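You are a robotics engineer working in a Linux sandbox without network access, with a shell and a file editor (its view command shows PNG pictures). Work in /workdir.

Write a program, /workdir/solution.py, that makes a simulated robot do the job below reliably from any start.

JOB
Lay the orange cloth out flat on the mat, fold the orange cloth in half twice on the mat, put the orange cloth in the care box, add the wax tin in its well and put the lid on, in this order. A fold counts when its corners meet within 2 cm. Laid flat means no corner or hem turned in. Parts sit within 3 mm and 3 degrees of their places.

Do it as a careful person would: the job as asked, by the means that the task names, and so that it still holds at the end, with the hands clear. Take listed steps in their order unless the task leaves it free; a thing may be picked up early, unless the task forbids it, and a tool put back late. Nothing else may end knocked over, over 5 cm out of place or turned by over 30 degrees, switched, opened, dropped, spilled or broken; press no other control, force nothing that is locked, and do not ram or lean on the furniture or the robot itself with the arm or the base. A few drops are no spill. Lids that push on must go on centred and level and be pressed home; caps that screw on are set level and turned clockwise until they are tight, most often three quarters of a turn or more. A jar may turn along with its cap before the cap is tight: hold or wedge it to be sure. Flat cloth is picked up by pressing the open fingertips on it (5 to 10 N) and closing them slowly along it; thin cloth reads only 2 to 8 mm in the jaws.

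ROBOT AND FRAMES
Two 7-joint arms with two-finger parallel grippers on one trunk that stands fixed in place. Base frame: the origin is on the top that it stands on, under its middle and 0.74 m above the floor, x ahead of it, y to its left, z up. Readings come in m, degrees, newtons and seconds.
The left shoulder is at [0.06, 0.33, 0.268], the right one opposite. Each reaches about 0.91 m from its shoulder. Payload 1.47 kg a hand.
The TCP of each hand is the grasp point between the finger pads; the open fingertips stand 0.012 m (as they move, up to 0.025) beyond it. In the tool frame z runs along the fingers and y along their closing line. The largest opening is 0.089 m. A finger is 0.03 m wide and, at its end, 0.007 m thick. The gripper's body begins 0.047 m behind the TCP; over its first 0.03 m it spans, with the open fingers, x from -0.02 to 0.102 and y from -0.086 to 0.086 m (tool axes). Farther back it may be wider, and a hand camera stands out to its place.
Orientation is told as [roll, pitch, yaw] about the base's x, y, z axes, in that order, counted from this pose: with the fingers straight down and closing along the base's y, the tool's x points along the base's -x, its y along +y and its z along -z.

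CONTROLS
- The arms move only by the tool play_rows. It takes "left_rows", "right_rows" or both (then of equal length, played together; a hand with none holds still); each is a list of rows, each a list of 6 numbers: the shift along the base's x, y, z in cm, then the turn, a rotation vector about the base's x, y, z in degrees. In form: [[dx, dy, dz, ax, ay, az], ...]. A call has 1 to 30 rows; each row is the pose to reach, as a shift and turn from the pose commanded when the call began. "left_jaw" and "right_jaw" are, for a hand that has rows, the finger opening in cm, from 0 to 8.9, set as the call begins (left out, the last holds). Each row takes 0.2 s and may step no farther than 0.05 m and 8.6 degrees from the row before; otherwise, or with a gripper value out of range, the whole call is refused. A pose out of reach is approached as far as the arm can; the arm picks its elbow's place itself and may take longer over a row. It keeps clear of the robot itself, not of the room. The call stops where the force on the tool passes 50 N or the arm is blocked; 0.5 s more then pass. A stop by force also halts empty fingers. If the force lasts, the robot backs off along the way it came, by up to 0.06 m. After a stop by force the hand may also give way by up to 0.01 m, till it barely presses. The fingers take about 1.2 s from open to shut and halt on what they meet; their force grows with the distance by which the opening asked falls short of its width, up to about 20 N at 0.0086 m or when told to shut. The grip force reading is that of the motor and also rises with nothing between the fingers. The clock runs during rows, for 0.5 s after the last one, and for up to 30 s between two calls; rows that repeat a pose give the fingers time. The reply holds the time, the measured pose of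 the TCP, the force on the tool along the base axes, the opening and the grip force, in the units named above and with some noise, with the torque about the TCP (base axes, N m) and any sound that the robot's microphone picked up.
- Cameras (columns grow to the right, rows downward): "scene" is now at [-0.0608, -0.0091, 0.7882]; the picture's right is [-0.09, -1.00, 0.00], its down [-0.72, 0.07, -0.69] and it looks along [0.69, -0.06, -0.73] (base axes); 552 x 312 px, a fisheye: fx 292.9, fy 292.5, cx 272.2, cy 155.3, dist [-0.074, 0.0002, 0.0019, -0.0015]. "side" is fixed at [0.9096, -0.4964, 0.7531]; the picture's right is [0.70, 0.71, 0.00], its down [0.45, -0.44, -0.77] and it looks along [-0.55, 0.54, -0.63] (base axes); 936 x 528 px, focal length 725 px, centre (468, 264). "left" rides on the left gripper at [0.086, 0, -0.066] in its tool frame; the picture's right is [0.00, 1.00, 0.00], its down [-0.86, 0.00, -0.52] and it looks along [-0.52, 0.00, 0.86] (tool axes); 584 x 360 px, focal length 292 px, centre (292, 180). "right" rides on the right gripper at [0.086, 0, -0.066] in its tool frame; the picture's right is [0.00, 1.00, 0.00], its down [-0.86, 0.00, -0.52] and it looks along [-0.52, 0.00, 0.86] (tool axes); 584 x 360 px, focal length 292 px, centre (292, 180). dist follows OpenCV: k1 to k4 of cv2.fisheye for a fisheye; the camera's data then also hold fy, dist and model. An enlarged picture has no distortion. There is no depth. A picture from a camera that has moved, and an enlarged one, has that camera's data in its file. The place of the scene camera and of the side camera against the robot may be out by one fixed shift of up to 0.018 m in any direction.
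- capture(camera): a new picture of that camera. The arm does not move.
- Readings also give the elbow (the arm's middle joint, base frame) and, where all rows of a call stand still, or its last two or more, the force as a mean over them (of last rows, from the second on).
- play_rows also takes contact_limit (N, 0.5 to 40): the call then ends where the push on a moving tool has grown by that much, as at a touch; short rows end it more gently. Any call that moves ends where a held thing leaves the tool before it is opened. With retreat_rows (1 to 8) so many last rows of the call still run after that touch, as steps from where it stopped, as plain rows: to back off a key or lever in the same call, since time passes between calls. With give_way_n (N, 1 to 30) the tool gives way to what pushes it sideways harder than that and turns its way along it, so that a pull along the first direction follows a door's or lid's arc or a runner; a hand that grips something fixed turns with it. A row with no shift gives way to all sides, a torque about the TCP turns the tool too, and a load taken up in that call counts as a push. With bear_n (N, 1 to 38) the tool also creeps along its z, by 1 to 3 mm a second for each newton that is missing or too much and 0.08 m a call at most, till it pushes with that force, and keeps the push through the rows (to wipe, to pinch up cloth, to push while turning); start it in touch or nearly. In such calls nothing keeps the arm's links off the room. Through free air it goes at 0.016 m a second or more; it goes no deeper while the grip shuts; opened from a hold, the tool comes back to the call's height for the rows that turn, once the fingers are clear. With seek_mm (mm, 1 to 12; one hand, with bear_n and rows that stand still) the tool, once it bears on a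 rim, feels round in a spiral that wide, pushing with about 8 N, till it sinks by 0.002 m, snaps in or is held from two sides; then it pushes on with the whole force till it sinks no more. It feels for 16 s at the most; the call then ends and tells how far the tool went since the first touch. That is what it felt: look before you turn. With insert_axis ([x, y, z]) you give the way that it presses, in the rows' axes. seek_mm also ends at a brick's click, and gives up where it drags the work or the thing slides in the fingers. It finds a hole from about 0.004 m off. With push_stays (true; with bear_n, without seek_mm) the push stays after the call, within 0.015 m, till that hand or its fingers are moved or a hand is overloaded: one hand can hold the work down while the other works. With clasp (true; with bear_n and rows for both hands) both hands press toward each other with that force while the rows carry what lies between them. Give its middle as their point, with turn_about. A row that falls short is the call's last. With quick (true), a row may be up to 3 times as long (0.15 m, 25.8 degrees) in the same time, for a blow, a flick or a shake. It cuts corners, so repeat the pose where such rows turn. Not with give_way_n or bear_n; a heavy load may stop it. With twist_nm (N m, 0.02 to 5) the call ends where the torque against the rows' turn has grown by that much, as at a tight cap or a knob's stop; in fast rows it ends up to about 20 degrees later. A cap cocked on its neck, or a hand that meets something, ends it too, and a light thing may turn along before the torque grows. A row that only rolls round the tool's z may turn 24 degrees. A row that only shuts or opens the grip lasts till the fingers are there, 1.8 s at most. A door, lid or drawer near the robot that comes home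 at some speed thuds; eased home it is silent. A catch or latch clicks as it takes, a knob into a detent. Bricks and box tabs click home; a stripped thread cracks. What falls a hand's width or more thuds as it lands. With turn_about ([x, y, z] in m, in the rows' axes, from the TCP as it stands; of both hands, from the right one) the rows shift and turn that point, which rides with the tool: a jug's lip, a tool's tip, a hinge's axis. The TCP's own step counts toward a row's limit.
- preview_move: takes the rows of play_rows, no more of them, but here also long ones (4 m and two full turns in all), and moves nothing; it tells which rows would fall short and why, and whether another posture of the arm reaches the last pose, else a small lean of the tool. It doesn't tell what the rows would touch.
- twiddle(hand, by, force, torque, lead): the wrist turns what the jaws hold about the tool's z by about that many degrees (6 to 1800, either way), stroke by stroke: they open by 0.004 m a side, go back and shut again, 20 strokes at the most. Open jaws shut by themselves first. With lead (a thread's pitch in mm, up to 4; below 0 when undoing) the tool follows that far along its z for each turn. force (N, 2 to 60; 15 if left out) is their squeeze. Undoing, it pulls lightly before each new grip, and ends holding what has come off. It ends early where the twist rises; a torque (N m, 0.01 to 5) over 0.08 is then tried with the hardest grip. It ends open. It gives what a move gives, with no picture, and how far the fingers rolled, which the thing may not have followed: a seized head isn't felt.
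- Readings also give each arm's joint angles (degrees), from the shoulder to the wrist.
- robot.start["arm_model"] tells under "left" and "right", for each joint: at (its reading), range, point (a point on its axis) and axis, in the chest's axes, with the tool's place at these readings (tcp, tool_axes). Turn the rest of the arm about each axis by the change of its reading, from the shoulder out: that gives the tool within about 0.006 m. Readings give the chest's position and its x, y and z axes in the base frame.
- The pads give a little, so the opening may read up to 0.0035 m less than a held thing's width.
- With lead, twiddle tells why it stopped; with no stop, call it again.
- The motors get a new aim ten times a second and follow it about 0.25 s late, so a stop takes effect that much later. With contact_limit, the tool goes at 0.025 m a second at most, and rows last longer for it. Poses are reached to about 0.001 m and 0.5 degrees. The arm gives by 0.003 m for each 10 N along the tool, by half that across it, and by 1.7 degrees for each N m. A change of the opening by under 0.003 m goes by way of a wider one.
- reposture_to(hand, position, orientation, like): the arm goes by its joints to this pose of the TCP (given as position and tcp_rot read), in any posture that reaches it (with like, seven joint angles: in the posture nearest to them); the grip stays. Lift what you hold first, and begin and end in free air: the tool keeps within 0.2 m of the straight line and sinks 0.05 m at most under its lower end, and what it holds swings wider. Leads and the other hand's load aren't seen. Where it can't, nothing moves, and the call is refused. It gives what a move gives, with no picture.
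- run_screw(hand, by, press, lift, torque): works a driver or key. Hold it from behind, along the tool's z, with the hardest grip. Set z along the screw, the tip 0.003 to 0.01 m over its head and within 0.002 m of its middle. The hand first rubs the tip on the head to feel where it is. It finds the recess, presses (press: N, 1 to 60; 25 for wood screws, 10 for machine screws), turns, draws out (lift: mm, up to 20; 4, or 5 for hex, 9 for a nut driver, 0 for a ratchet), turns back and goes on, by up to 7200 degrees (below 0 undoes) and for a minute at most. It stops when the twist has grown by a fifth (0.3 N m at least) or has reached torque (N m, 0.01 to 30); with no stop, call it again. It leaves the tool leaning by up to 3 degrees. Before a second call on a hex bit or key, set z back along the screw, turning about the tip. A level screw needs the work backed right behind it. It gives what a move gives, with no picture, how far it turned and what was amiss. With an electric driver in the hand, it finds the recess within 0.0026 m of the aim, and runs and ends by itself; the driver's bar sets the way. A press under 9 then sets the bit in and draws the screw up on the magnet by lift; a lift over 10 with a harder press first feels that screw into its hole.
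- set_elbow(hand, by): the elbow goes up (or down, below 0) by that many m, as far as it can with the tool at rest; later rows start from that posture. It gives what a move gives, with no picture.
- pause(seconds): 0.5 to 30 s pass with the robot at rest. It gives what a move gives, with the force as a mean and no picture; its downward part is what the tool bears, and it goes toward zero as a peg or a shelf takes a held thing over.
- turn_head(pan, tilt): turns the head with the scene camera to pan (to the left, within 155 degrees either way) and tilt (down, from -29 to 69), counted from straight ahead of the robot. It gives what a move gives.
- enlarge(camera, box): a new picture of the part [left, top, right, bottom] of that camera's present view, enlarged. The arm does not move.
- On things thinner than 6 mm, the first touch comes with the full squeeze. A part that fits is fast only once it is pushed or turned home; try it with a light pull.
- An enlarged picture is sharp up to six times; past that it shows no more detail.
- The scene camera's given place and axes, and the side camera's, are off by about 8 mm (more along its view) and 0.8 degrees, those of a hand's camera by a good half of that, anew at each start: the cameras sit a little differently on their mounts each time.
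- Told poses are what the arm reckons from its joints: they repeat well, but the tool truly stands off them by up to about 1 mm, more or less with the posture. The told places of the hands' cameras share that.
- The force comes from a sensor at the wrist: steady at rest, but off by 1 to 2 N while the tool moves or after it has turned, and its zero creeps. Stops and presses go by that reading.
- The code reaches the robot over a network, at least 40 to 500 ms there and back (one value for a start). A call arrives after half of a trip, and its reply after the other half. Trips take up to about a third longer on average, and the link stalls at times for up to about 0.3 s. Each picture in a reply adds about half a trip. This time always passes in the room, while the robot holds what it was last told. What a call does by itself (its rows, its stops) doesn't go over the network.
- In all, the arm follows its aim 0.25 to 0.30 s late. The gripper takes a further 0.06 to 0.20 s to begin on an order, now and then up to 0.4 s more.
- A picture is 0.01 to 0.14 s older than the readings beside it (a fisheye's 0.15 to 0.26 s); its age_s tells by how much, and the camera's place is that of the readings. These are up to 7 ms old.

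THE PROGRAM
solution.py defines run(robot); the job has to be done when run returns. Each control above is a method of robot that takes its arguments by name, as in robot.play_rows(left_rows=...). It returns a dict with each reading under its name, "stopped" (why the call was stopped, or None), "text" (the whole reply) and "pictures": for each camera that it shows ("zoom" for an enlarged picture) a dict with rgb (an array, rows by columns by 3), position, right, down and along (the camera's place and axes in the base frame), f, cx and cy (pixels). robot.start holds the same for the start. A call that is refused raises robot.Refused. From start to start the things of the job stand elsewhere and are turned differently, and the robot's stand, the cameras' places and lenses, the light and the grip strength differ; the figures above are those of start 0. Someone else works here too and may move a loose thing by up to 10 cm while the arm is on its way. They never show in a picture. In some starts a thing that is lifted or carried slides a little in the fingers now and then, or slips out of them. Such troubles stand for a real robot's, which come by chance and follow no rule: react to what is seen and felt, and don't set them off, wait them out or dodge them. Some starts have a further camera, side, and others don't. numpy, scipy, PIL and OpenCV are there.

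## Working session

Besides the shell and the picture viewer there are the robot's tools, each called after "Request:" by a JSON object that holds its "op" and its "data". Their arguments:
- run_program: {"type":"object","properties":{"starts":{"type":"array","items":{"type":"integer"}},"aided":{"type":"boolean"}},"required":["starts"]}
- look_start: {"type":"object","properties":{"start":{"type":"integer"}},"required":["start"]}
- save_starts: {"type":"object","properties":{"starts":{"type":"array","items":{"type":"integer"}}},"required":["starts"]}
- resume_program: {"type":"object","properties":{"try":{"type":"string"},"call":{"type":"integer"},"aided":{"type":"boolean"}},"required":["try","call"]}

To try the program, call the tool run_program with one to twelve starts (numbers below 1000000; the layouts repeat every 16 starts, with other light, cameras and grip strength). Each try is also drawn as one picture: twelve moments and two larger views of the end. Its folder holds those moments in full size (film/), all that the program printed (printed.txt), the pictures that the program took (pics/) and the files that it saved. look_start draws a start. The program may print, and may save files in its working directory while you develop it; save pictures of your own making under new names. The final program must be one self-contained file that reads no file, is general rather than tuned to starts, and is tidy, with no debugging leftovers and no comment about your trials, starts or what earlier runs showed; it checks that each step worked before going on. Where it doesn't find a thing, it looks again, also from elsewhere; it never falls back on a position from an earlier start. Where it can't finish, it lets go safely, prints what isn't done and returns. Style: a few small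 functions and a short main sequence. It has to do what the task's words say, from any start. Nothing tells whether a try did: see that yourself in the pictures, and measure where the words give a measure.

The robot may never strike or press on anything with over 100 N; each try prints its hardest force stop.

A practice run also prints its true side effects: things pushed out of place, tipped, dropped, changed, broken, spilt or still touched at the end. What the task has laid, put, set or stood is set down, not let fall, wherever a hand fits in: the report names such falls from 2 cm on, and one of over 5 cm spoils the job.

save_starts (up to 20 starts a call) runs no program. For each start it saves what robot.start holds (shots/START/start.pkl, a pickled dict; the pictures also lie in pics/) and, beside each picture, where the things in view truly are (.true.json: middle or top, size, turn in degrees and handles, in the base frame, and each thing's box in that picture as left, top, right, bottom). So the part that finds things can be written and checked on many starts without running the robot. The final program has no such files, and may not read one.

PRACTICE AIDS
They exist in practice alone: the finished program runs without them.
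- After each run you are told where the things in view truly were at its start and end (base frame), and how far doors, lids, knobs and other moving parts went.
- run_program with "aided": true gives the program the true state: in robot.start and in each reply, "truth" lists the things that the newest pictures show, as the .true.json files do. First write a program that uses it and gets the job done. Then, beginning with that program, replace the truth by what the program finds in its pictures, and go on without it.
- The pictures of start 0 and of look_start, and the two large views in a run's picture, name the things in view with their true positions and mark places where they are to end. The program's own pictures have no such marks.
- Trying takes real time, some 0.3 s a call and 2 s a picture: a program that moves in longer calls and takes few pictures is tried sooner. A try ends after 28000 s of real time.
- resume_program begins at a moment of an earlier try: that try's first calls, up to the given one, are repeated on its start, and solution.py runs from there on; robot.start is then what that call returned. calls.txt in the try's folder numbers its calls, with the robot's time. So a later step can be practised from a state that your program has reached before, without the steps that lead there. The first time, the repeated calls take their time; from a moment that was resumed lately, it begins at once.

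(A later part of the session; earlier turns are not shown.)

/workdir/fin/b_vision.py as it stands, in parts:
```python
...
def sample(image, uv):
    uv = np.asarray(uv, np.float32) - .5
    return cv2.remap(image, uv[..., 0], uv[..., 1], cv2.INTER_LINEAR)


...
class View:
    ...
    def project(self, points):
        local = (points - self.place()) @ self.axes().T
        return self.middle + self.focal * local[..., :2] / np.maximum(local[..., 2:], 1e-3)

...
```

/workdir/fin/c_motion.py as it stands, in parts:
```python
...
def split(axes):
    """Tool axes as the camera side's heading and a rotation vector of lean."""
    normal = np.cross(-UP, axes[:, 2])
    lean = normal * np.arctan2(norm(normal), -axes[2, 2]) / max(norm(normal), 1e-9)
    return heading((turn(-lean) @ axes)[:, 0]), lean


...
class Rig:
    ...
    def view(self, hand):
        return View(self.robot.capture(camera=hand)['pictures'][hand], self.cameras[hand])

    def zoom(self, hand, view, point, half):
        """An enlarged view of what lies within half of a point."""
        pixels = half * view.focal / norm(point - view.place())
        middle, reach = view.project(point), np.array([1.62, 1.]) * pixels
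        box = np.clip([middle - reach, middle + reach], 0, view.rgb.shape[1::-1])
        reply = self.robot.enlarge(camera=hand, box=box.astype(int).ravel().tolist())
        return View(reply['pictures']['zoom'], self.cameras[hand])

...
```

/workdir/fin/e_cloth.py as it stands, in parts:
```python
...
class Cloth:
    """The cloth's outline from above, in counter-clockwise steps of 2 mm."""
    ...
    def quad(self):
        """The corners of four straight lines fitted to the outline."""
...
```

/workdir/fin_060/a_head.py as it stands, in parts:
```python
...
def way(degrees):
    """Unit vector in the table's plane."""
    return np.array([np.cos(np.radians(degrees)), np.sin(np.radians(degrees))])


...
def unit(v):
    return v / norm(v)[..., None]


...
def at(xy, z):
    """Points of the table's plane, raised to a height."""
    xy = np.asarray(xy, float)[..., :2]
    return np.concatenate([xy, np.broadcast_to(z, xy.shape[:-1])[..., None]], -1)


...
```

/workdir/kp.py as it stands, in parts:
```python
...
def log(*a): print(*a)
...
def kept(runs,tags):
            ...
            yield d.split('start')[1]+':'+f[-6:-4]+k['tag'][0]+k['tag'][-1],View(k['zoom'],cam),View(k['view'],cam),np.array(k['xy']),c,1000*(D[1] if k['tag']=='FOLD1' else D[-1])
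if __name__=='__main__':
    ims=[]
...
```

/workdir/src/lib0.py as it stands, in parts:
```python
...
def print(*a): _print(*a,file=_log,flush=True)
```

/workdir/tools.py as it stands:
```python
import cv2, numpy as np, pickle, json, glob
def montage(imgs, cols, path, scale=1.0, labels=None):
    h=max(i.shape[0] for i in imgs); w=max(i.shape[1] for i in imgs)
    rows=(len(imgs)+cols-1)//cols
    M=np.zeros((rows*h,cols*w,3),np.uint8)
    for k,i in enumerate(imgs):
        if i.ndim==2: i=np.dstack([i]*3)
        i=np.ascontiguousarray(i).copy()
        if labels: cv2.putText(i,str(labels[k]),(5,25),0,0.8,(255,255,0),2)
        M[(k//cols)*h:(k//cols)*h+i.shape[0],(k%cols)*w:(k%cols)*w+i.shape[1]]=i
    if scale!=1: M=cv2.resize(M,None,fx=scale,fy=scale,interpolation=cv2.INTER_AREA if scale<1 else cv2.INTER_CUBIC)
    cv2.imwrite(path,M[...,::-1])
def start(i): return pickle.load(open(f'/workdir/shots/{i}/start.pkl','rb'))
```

```bash
cd /workdir; python3 corners.py 060 | grep -v "scooped \[" | cut -c1-130; python3 kp.py 060 FOLD2,PACKED
```

```text
== runs/060_start32
  FOLD1     ( 295  211   4) ( 297  203  13) ( 299  -87  16) ( 295  -85   8) max 12 0.54 0.016
  shifted   ( 295  211   4) ( 296  209  13) ( 296  -84  13) ( 295  -85   7) max 9 0.53 0.013
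  scooped   ( 295  211   4) ( 295  207  13) ( 318  -72  39) ( 323  -72   7) max 32 0.48 0.04
  released  ( 295  211   4) ( 295  208  11) ( 298  211  11) ( 298  190  14) max 23 0.27 0.033
  stroked   ( 295  211   4) ( 294  209  10) ( 298  217  10) ( 295  199  13) max 18 0.28 0.025
  FOLD2     ( 295  211   4) ( 294  209  10) ( 298  217  10) ( 295  199  13) max 18 0.28 0.025
  scooped   ( 295  211   4) ( 293  209   9) ( 295  216  10) ( 294  198  13) max 18 0.21 0.038
  hang      ( 385  197  66) ( 374  202  79) ( 366  209  81) ( 360  194  86) max 32 0.1 0.209
  down      (  68   68   6) (  72   60  10) (  79   62  12) (  61   67  14) max 19 0.19 0.048
  laid      (  68   68   6) (  72   60  10) (  79   62  12) (  60   67  14) max 20 0.25 0.025
  PACKED    (  68   68   6) (  72   60  10) (  79   62  12) (  60   67  14) max 20 0.25 0.025
== runs/060_start35
  FOLD1     ( 297  213   4) ( 296  211   5) ( 295  -82   5) ( 295  -79   4) max 3 0.54 0.01
  shifted   ( 297  213   4) ( 297  218   6) ( 292  -77   5) ( 295  -79   4) max 5 0.53 0.009
  scooped   ( 297  213   4) ( 298  216   6) ( 305  -50  37) ( 318  -65  12) max 32 0.47 0.04
  released  ( 297  213   4) ( 297  216   6) ( 298  203   9) ( 292  192   9) max 25 0.28 0.024
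  stroked   ( 297  213   4) ( 299  216   5) ( 297  203   9) ( 292  199  10) max 19 0.28 0.021
  FOLD2     ( 297  213   4) ( 299  216   5) ( 297  203   9) ( 292  199  10) max 19 0.28 0.021
  scooped   ( 297  213   4) ( 298  216   5) ( 293  203   9) ( 289  196   9) max 22 0.21 0.035
  hang      ( 396  201  70) ( 386  210  76) ( 376  201  77) ( 364  192  79) max 34 0.08 0.212
  down      (  63   84   6) (  68   80   7) (  62   80  11) (  54   80  12) max 15 0.21 0.048
  laid      (  62   85   6) (  68   80   7) (  62   81  11) (  55   81  13) max 15 0.27 0.024
  PACKED    (  62   85   6) (  68   80   7) (  62   81  11) (  55   81  13) max 15 0.27 0.024
== runs/060_start36
  FOLD1     ( 302  288   4) ( 305  283  16) ( 303   -9   7) ( 302   -8   4) max 13 0.53 0.016
  shifted   ( 302  288   4) ( 305  290  15) ( 300   -5   8) ( 302   -8   4) max 12 0.52 0.017
  scooped   ( 302  288   5) ( 306  283  15) ( 319   10  32) ( 322   15  20) max 13 0.46 0.039
  released  ( 302  288   4) ( 302  288   8) ( 299  288   9) ( 304  269  24) max 28 0.28 0.036
  stroked   ( 302  288   4) ( 302  288   9) ( 298  289  11) ( 304  281  19) max 17 0.28 0.023
  FOLD2     ( 302  288   4) ( 302  288   9) ( 298  289  11) ( 304  281  19) max 17 0.28 0.023
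  scooped   ( 302  288   4) ( 296  286   9) ( 289  286  12) ( 295  271  19) max 24 0.21 0.039
  hang      ( 398  270  64) ( 387  275  73) ( 383  280  69) ( 372  255  77) max 33 0.07 0.216
  down      (  55   79   6) (  59   75  10) (  64   80  12) (  45   77  21) max 20 0.21 0.053
  laid      (  55   79   6) (  59   76   9) (  64   80  11) (  45   77  21) max 21 0.27 0.021
  PACKED    (  55   79   6) (  59   76   9) (  64   80  11) (  45   77  21) max 21 0.27 0.021
== runs/060_start37
  FOLD1     ( 295  210   4) ( 298  213   9) ( 301  -81   6) ( 297  -84   4) max 7 0.53 0.016
  shifted   ( 295  211   4) ( 299  219   7) ( 298  -77   6) ( 297  -84   4) max 9 0.52 0.018
  scooped   ( 295  210   4) ( 297  214   9) ( 311  -59  15) ( 305  -61  11) max 7 0.49 0.037
  FOLD1     ( 295  213   4) ( 296  213   7) ( 300  -82   6) ( 295  -82   4) max 5 0.52 0.017
  shifted   ( 295  213   4) ( 298  220   7) ( 294  -75   5) ( 296  -82   4) max 8 0.52 0.019
  scooped   ( 295  213   4) ( 297  215   7) ( 311  -60  15) ( 305  -63  11) max 8 0.47 0.037
  FOLD1     ( 294  211   4) ( 298  210   6) ( 300  -85   5) ( 296  -84   4) max 5 0.52 0.015
  shifted   ( 295  211   4) ( 299  217   6) ( 295  -78   5) ( 296  -84   4) max 7 0.52 0.018
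  scooped   ( 295  211   4) ( 299  214   7) ( 312  -60  10) ( 304  -59   8) max 8 0.48 0.036
== runs/060_start38
  FOLD1     ( 297  210   4) ( 295  209   5) ( 298  -87   9) ( 296  -82   4) max 7 0.53 0.01
  shifted   ( 297  210   4) ( 296  215   5) ( 294  -83   9) ( 296  -82   4) max 5 0.53 0.017
  scooped   ( 296  210   4) ( 296  213   6) ( 306  -59  26) ( 303  -58  21) max 6 0.47 0.037
== runs/060_start39
  FOLD1     ( 297  211   4) ( 295  206   5) ( 298  -89   4) ( 298  -82   4) max 7 0.54 0.01
  shifted   ( 296  211   4) ( 295  214   5) ( 295  -83   5) ( 298  -82   4) max 3 0.53 0.017
  scooped   ( 296  211   4) ( 296  207   6) ( 309  -51   7) ( 325  -75   4) max 29 0.48 0.038
  FOLD1     ( 300  210   4) ( 298  208   5) ( 297  -89   5) ( 295  -85   4) max 5 0.54 0.008
  shifted   ( 300  210   4) ( 299  215   5) ( 293  -83   5) ( 295  -85   4) max 5 0.54 0.017
  scooped   ( 300  210   4) ( 300  211   6) ( 312  -63  18) ( 319  -66  19) max 8 0.46 0.034
  released  ( 300  210   4) ( 299  211   6) ( 296  204  21) ( 296  194  15) max 20 0.28 0.035
  stroked   ( 300  210   4) ( 299  211   6) ( 296  213  10) ( 295  202  10) max 11 0.28 0.022
  FOLD2     ( 300  210   4) ( 299  211   6) ( 296  213  10) ( 295  202  10) max 11 0.28 0.022
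  scooped   ( 300  210   5) ( 290  209   4) ( 280  205  14) ( 280  194  11) max 26 0.22 0.032
  hang      ( 388  199  70) ( 388  205  76) ( 365  201  79) ( 371  194  79) max 25 0.09 0.212
  down      (  62   84   6) (  70   79   6) (  72   81  14) (  60   81  15) max 13 0.22 0.042
  laid      (  63   86   6) (  70   82   6) (  72   83  15) (  60   83  15) max 13 0.27 0.023
  PACKED    (  63   86   6) (  70   82   6) (  72   83  15) (  60   83  15) max 13 0.27 0.023
== runs/060_start41
  FOLD1     ( 301  285   4) ( 301  287   8) ( 302   -8   7) ( 304  -10   4) max 4 0.53 0.012
  shifted   ( 301  285   4) ( 302  293   8) ( 301   -3   8) ( 304  -10   4) max 9 0.52 0.02
  scooped   ( 301  285   4) ( 302  292   8) ( 321   22  39) ( 333    7  27) max 23 0.46 0.039
  released  ( 301  285   4) ( 302  292   7) ( 301  272   7) ( 303  266  11) max 26 0.27 0.027
  stroked   ( 301  285   4) ( 302  292   7) ( 300  272   7) ( 303  273  10) max 20 0.27 0.026
  FOLD2     ( 301  285   4) ( 302  292   7) ( 300  272   7) ( 303  273  10) max 20 0.27 0.026
  scooped   ( 301  285   4) ( 303  292   7) ( 299  272   7) ( 304  274   9) max 20 0.21 0.04
  hang      ( 400  274  66) ( 382  288  77) ( 386  265  79) ( 379  272  91) max 33 0.08 0.211
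  down      (  75   66   6) (  90   56   8) (  63   61   9) (  67   58  13) max 27 0.2 0.048
  laid      (  75   67   6) (  90   57   8) (  63   62   9) (  66   60  13) max 27 0.28 0.031
  PACKED    (  75   67   6) (  90   57   8) (  63   62   9) (  66   60  13) max 27 0.28 0.031
== runs/060_start42
  FOLD1     ( 303  287   6) ( 303  283   7) ( 304  -10   8) ( 307   -7   6) max 5 0.53 0.012
  shifted   ( 303  287   6) ( 303  291   7) ( 299   -3   9) ( 307   -7   7) max 9 0.51 0.016
  scooped   ( 303  287   6) ( 303  283   7) ( 338    0  11) ( 339    6  11) max 6 0.46 0.047
  released  ( 302  288   6) ( 302  285   7) ( 313  254  45) ( 309  238  10) max 53 0.26 0.048
  stroked   ( 302  288   4) ( 302  285   6) ( 304  301  10) ( 300  262  11) max 39 0.27 0.036
  FOLD2     ( 302  288   4) ( 302  285   6) ( 304  301  10) ( 300  262  11) max 39 0.27 0.036
  scooped   ( 302  288   5) ( 296  282   5) ( 294  297  10) ( 293  262  11) max 35 0.22 0.042
  hang      ( 393  271  65) ( 393  271  72) ( 365  278  72) ( 383  252  78) max 32 0.09 0.217
  down      (  68   82   6) (  66   80   8) (  84   77  12) (  59   80  13) max 25 0.22 0.059
  laid      (  68   83   6) (  66   81   8) (  84   78  12) (  60   81  12) max 24 0.27 0.035
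  PACKED    (  68   83   6) (  66   81   8) (  84   78  12) (  60   81  12) max 24 0.27 0.035
== runs/060_start43
  FOLD1     ( 301  287   4) ( 302  286  10) ( 300   -7   5) ( 301   -9   4) max 6 0.53 0.01
  shifted   ( 301  287   4) ( 301  292   8) ( 299   -3   5) ( 301   -9   4) max 6 0.52 0.019
  scooped   ( 301  287   4) ( 300  286   8) ( 323    6  14) ( 316    6  13) max 7 0.47 0.036
  FOLD1     ( 309  286   8) ( 303  287  11) ( 303   -5  13) ( 302   -9   4) max 10 0.51 0.018
  shifted   ( 308  286   6) ( 304  294   9) ( 302    0  10) ( 301   -9   4) max 11 0.5 0.021
  scooped   ( 308  286   7) ( 303  289  10) ( 332   25  51) ( 332    2  13) max 44 0.45 0.051
  released  ( 306  288   4) ( 305  314   6) ( 304  311   8) ( 299  293  19) max 26 0.27 0.025
  stroked   ( 306  288   4) ( 305  314   6) ( 302  311   7) ( 297  300  14) max 26 0.27 0.022
  FOLD2     ( 306  288   4) ( 305  314   6) ( 302  311   7) ( 297  300  14) max 26 0.27 0.022
== runs/060_start44
  FOLD1     ( 300  237   8) ( 300  234   9) ( 302  -59   5) ( 303  -56   4) max 3 0.53 0.01
  shifted   ( 300  237   8) ( 299  241  10) ( 300  -54   5) ( 303  -56   4) max 5 0.52 0.011
  scooped   ( 300  237   8) ( 300  236  10) ( 316  -35  20) ( 320  -33  19) max 5 0.46 0.03
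  released  ( 300  237   6) ( 299  236   7) ( 299  231  10) ( 299  222  13) max 17 0.27 0.024
  stroked   ( 300  237   5) ( 299  238   7) ( 300  236  10) ( 298  230  11) max 9 0.28 0.021
  FOLD2     ( 300  237   5) ( 299  238   7) ( 300  236  10) ( 298  230  11) max 9 0.28 0.021
  scooped   ( 299  237   6) ( 285  232   4) ( 280  225   9) ( 278  214   9) max 31 0.22 0.034
  hang      ( 372  223  70) ( 371  230  74) ( 362  225  80) ( 362  214  81) max 20 0.09 0.213
  down      (  57   86   8) (  60   84   9) (  61   84  11) (  43   85  11) max 18 0.22 0.046
  laid      (  58   89   8) (  61   87   9) (  61   86  11) (  45   87  11) max 16 0.26 0.026
  PACKED    (  58   89   8) (  61   87   9) (  61   86  11) (  45   87  11) max 16 0.26 0.026
== runs/060_start45
  FOLD1     ( 301  289   9) ( 305  285   9) ( 300   -5   5) ( 301   -7   4) max 6 0.52 0.012
  shifted   ( 301  289   7) ( 304  292   8) ( 299   -2   5) ( 301   -7   4) max 5 0.51 0.016
  scooped   ( 304  283  17) ( 307  285  17) ( 322    9   9) ( 317    7   8) max 5 0.46 0.036
  released  ( 302  288  10) ( 305  289  10) ( 303  284  23) ( 298  273  11) max 17 0.28 0.028
  stroked   ( 301  289   6) ( 304  288   7) ( 302  288  17) ( 298  280  13) max 12 0.28 0.019
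  FOLD2     ( 301  289   6) ( 304  288   7) ( 302  288  17) ( 298  280  13) max 12 0.28 0.019
  scooped   ( 300  289   5) ( 298  287   6) ( 294  288  15) ( 292  280  12) max 14 0.21 0.038
  hang      ( 382  280  71) ( 387  289  80) ( 363  284  85) ( 365  288  90) max 27 0.1 0.215
  down      (  72   84   8) (  81   76   9) (  77   76  18) (  72   79  17) max 14 0.24 0.042
  laid      (  72   84   8) (  81   76   9) (  77   76  18) (  72   79  17) max 14 0.27 0.021
  PACKED    (  72   84   8) (  81   76   9) (  77   76  18) (  72   79  17) max 14 0.27 0.021
== runs/060_start47
  FOLD1     ( 300  277   4) ( 303  291   8) ( 288    0  10) ( 320  -22   4) max 39 0.52 0.027
  FOLD1     ( 301  285   4) ( 301  287  10) ( 301   -6  13) ( 303   -8   4) max 9 0.53 0.013
  shifted   ( 301  285   4) ( 303  294   7) ( 299   -2  11) ( 303   -8   4) max 10 0.52 0.02
  scooped   ( 301  285   4) ( 301  288   8) ( 320   10  22) ( 323   16  11) max 13 0.45 0.035
  released  ( 301  285   4) ( 301  289   7) ( 299  286   8) ( 304  278  18) max 16 0.27 0.022
  stroked   ( 301  285   4) ( 301  289   6) ( 298  287   7) ( 304  285  17) max 13 0.27 0.021
  FOLD2     ( 301  285   4) ( 301  289   6) ( 298  287   7) ( 304  285  17) max 13 0.27 0.021
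  scooped   ( 301  285   4) ( 291  287   6) ( 286  284   6) ( 290  281  16) max 17 0.22 0.035
  hang      ( 396  276  68) ( 387  286  74) ( 368  279  79) ( 361  287  97) max 47 0.09 0.214
  down      (  71   86   6) (  78   81  10) (  75   83  10) (  75   76  19) max 17 0.23 0.04
  laid      (  71   86   6) (  78   81  10) (  75   83  10) (  74   77  20) max 17 0.26 0.024
  PACKED    (  71   86   6) (  78   81  10) (  75   83  10) (  74   77  20) max 17 0.26 0.024
```

View /workdir/tmp/m.png

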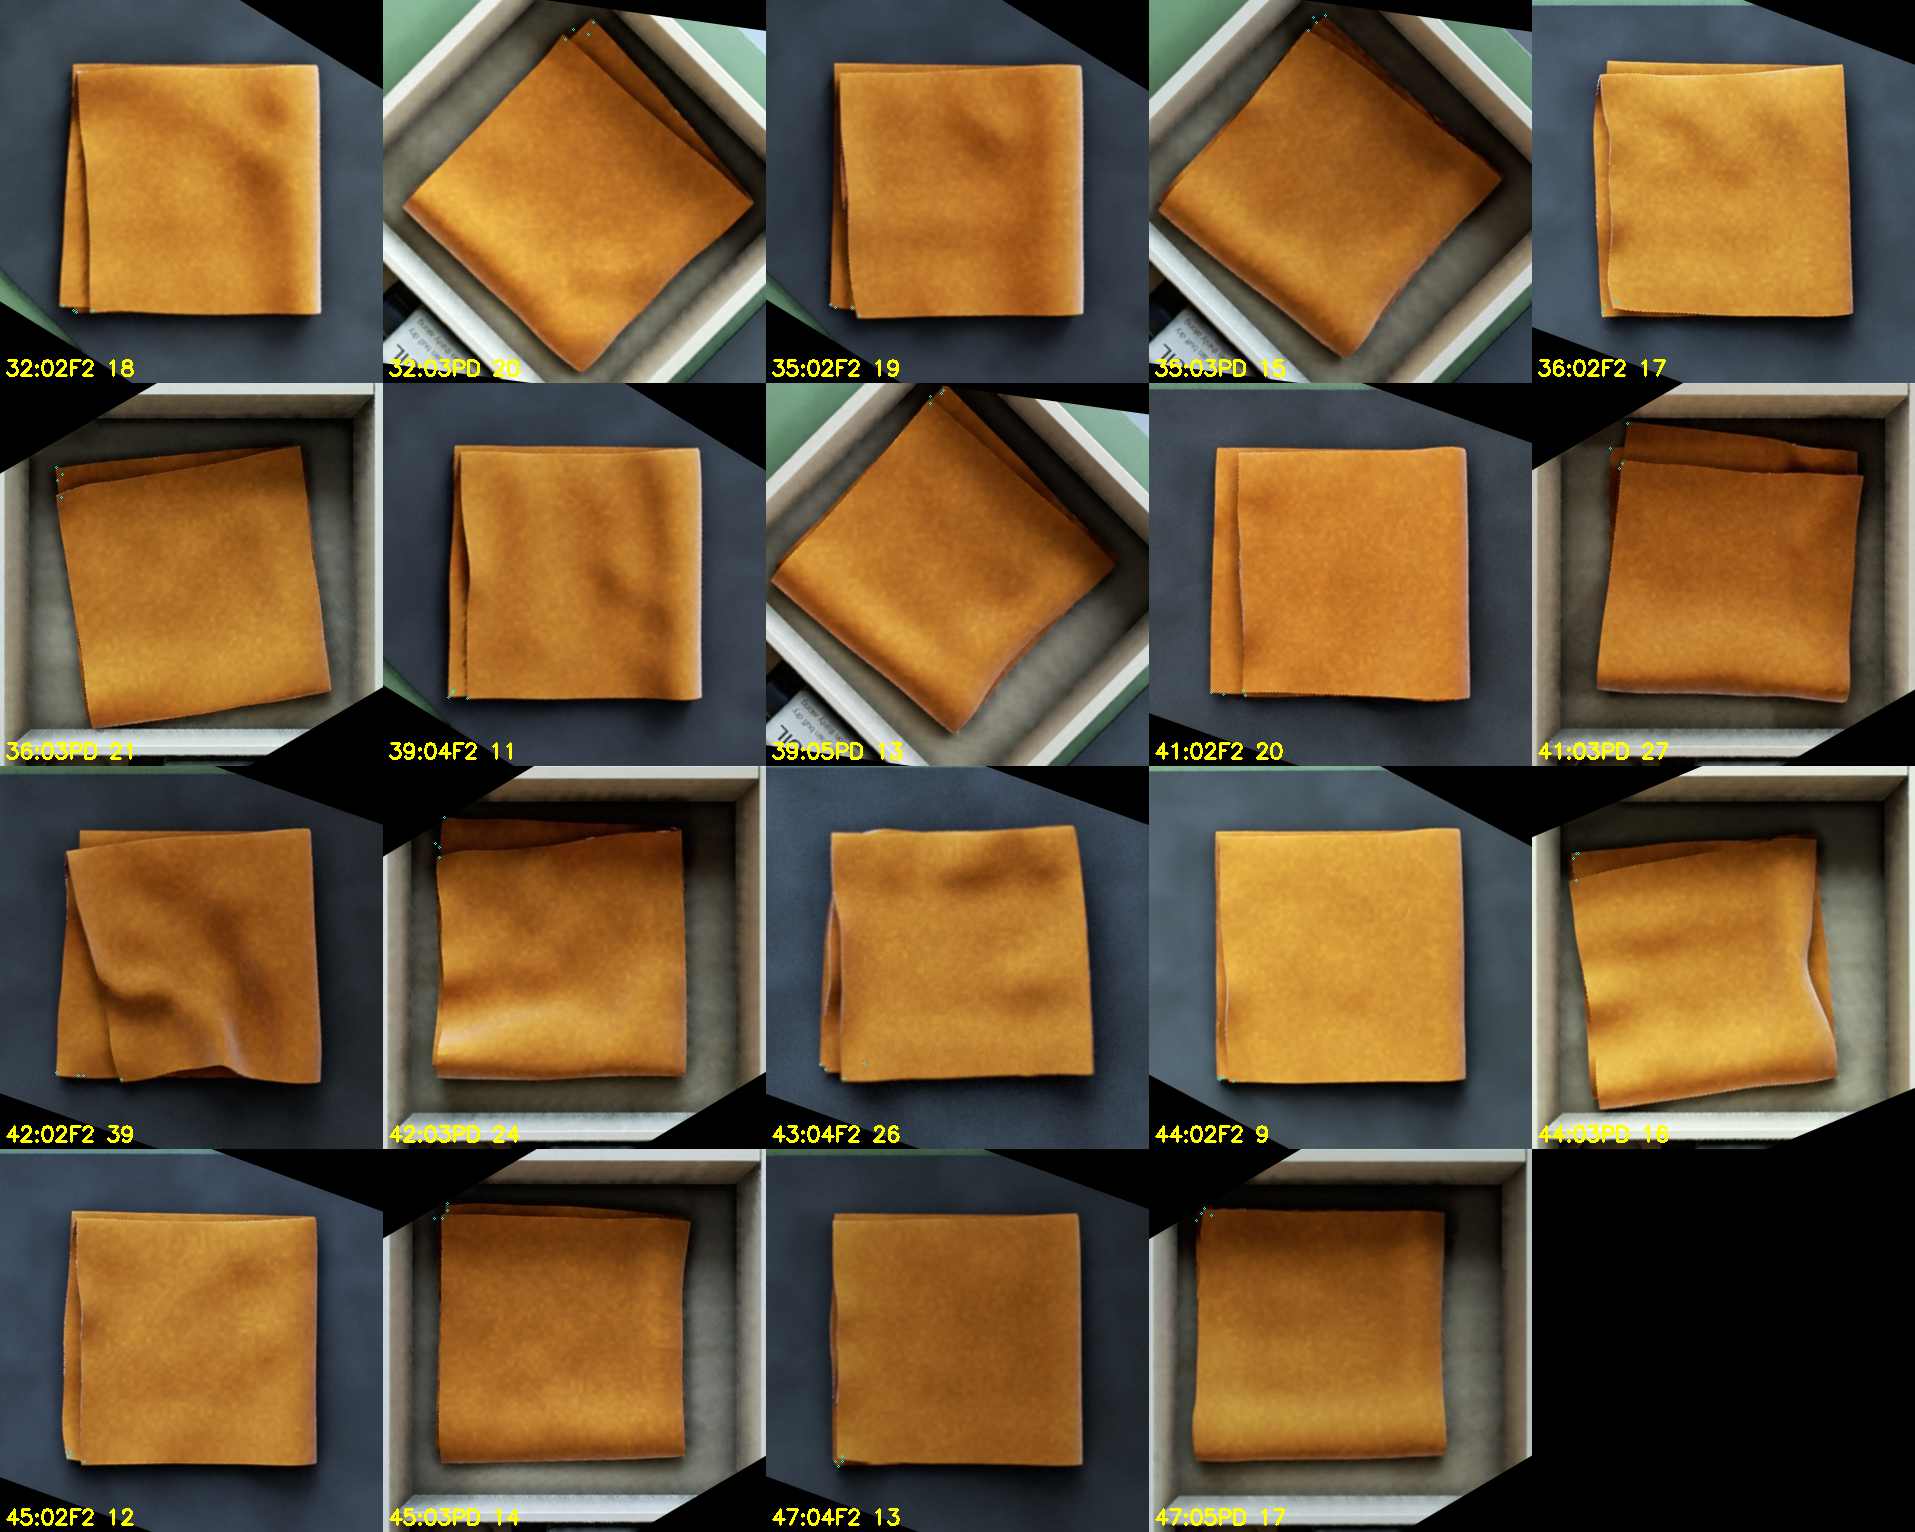

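```bash
cd /workdir; cat > top.py <<'E'
exec(open('kp.py').read().split("if __name__")[0])
def top_corner(cloth, zoom, toward, show=None):
    corners = cloth.quad()
    k = np.argmax(corners @ way(toward))
    corner, sides = corners[k], unit(corners[[k - 1, k - 3]] - corners[k])
    grey = np.log(zoom.rgb.astype(np.float32).mean(2) + 5)
    depth, run = np.arange(-.006, .04, .0004), np.arange(.012, .06, .001)
    shorts=[]; out=[]
    for inward, along in (sides, sides[::-1]):
        best=[]
        for slope in np.arange(-.3, .31, .02):
            pts = corner + run[:, None, None] * along + (depth[:, None] + slope * run[:, None, None]) * inward
            uv=zoom.project(at(pts, cloth.grid.points[0,0,2]))
            strip = sample(grey, uv)
            profile = strip.mean(0)
            fine = abs(gaussian_filter1d(profile, 1.2, order=1) - gaussian_filter1d(profile, 4, order=1))
            best.append(fine)
        out.append(np.array(best))
    return corner,sides,depth,out
import sys
ims=[]
for name,z,v,xy,c,gap in kept(sys.argv[1].split(','),['FOLD2','PACKED']):
    box=name.endswith('PD'); standA=xy[0]>.5
    toward=135 if not box else (0 if standA else 45)
    cloth=Cloth(z,xy,.015 if box else .008,.14)
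    corner,sides,depth,out=top_corner(cloth,z,toward)
    a=np.arange(-.01,.07,.0004); P=corner+a[:,None,None]*sides[0]+a[None,:,None]*sides[1]
    im=np.ascontiguousarray(np.dstack([sample(z.rgb[...,k].astype(np.float32),z.project(at(P,.015 if box else .008))) for k in range(3)]).astype(np.uint8))
    loc=(c[:,:2]-corner)@sides.T
    for p in loc: cv2.circle(im,tuple(((p[::-1]+.01)/.0004).astype(int).tolist()),1,(0,255,255),1)
    cv2.putText(im,'%s %.0f'%(name,gap),(5,190),0,.6,(255,255,0),2)
    sc=np.vstack([cv2.resize(np.clip(o*8000,0,255),(160,100),interpolation=cv2.INTER_NEAREST) for o in out]).astype(np.uint8)
    ims.append(np.hstack([im,np.dstack([sc]*3)]))
montage(ims,5,'tmp/m.png')
E
python3 top.py 060
```

```text
(no output)
```

View /workdir/tmp/m.png

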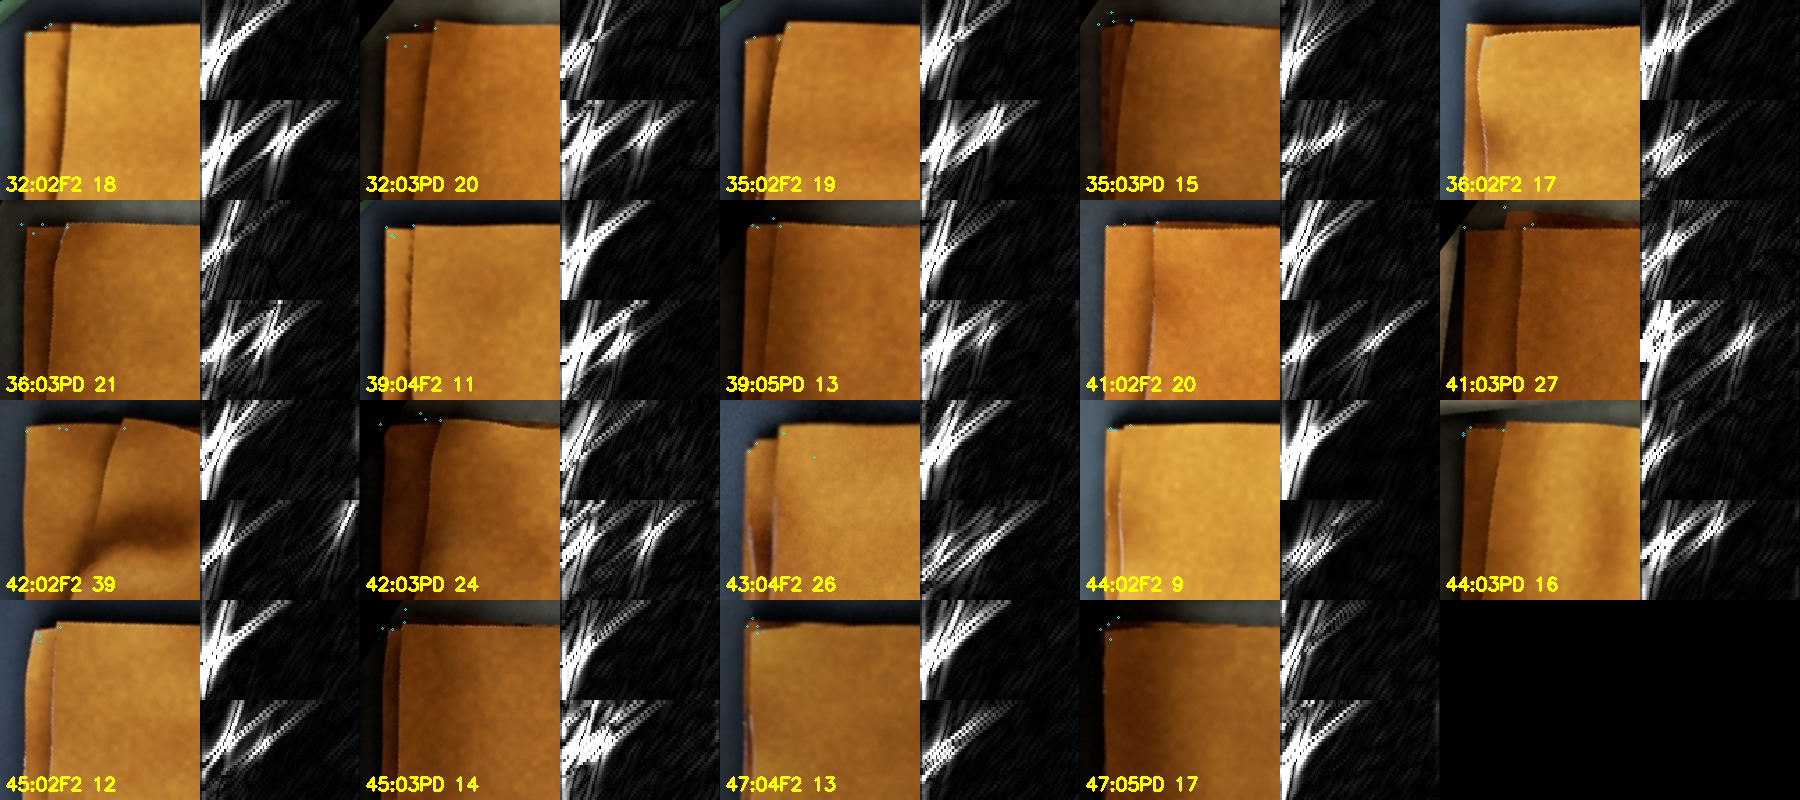

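```bash
cd /workdir; cat > top.py <<'E'
exec(open('kp.py').read().split("if __name__")[0])
def top_corner(cloth, toward):
    corners = cloth.quad()
    k = np.argmax(corners @ way(toward))
    sides, steps = unit(corners[[k - 1, k - 3]] - corners[k]), np.arange(-.008, .05, .0004)
    points = corners[k] + steps[:, None, None] * sides[0] + steps[:, None] * sides[1]
    grey = np.log(sample(cloth.view.rgb.mean(2).astype(np.float32), cloth.view.project(at(points, cloth.z))) + 5)
    shorts=[]; E=[]
    for image in (grey.T, grey):
        image = gaussian_filter1d(image, 6, axis=0)
        edge = abs(gaussian_filter1d(image, 1.5, order=1) - gaussian_filter1d(image, 5, order=1))
        E.append(edge/np.median(edge[60:,60:]))
        rows = edge[(steps > .01) & (steps < .035)]
        sharp = rows > TH * np.median(edge[60:,60:])
        shorts.append(np.median(np.where(sharp, steps, 0).max(1)) - .002)
    return corners[k], sides, np.array(shorts), points, E, np.median(edge[60:,60:])
import sys
TH=float(sys.argv[2])
ims=[]
for name,z,v,xy,c,gap in kept(sys.argv[1].split(','),['FOLD2','PACKED']):
    box=name.endswith('PD'); standA=xy[0]>.5
    toward=135 if not box else (0 if standA else 45)
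    cloth=Cloth(z,xy,.015 if box else .008,.14); cloth.z=.015 if box else .008
    corner,sides,shorts,P,E,noise=top_corner(cloth,toward)
    im=np.ascontiguousarray(np.dstack([sample(z.rgb[...,k].astype(np.float32),z.project(at(P,cloth.z))) for k in range(3)]).astype(np.uint8))
    loc=(c[:,:2]-corner)@sides.T
    print(name,'gap %.0f'%gap,'short',(shorts*1000).round(),'true top',(loc[np.argmax(loc[:,1])]*1000).round(),'noise %.5f'%noise)
    for p in loc: cv2.circle(im,tuple(((p[::-1]+.008)/.0004).astype(int).tolist()),1,(0,255,255),1)
    cv2.circle(im,tuple(((shorts[::-1]+.008)/.0004).astype(int).tolist()),3,(255,0,255),1)
    cv2.putText(im,'%s %.0f'%(name,gap),(5,140),0,.5,(255,255,0),1)
    sc=np.clip(np.dstack([E[0].T,E[1],E[1]])*8,0,255).astype(np.uint8)
    ims.append(np.hstack([im,sc]))
montage(ims,5,'tmp/m.png')
E
python3 top.py 060 7
```

```text
32:02F2 gap 18 short [ 2. 18.] true top [ 2. 20.] noise 0.00142
32:03PD gap 20 short [ 1. 18.] true top [ 2. 20.] noise 0.00229
35:02F2 gap 19 short [ 1. 13.] true top [ 1. 18.] noise 0.00152
35:03PD gap 15 short [1. 8.] true top [-2. 11.] noise 0.00184
36:02F2 gap 17 short [5. 6.] true top [8. 9.] noise 0.00143
36:03PD gap 21 short [ 0. 12.] true top [ 1. 17.] noise 0.00210
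39:04F2 gap 11 short [ 2. 12.] true top [ 0. 11.] noise 0.00128
39:05PD gap 13 short [ 1. 11.] true top [ 0. 14.] noise 0.00172
41:02F2 gap 20 short [ 3. 18.] true top [-1. 21.] noise 0.00179
41:03PD gap 27 short [ 2. 22.] true top [-0. 27.] noise 0.00382
42:02F2 gap 39 short [ 1. 32.] true top [ 1. 40.] noise 0.00275
42:03PD gap 24 short [ 0. 18.] true top [-2. 22.] noise 0.00250
43:04F2 gap 26 short [ 2. 12.] true top [13. 28.] noise 0.00149
44:02F2 gap 9 short [2. 6.] true top [ 0. 10.] noise 0.00111
44:03PD gap 16 short [ 0. 13.] true top [ 2. 15.] noise 0.00144
45:02F2 gap 12 short [ 1. 10.] true top [ 1. 14.] noise 0.00159
45:03PD gap 14 short [2. 6.] true top [-6.  8.] noise 0.00210
47:04F2 gap 13 short [2. 3.] true top [0. 5.] noise 0.00134
47:05PD gap 17 short [2. 2.] true top [-3.  5.] noise 0.00177
```

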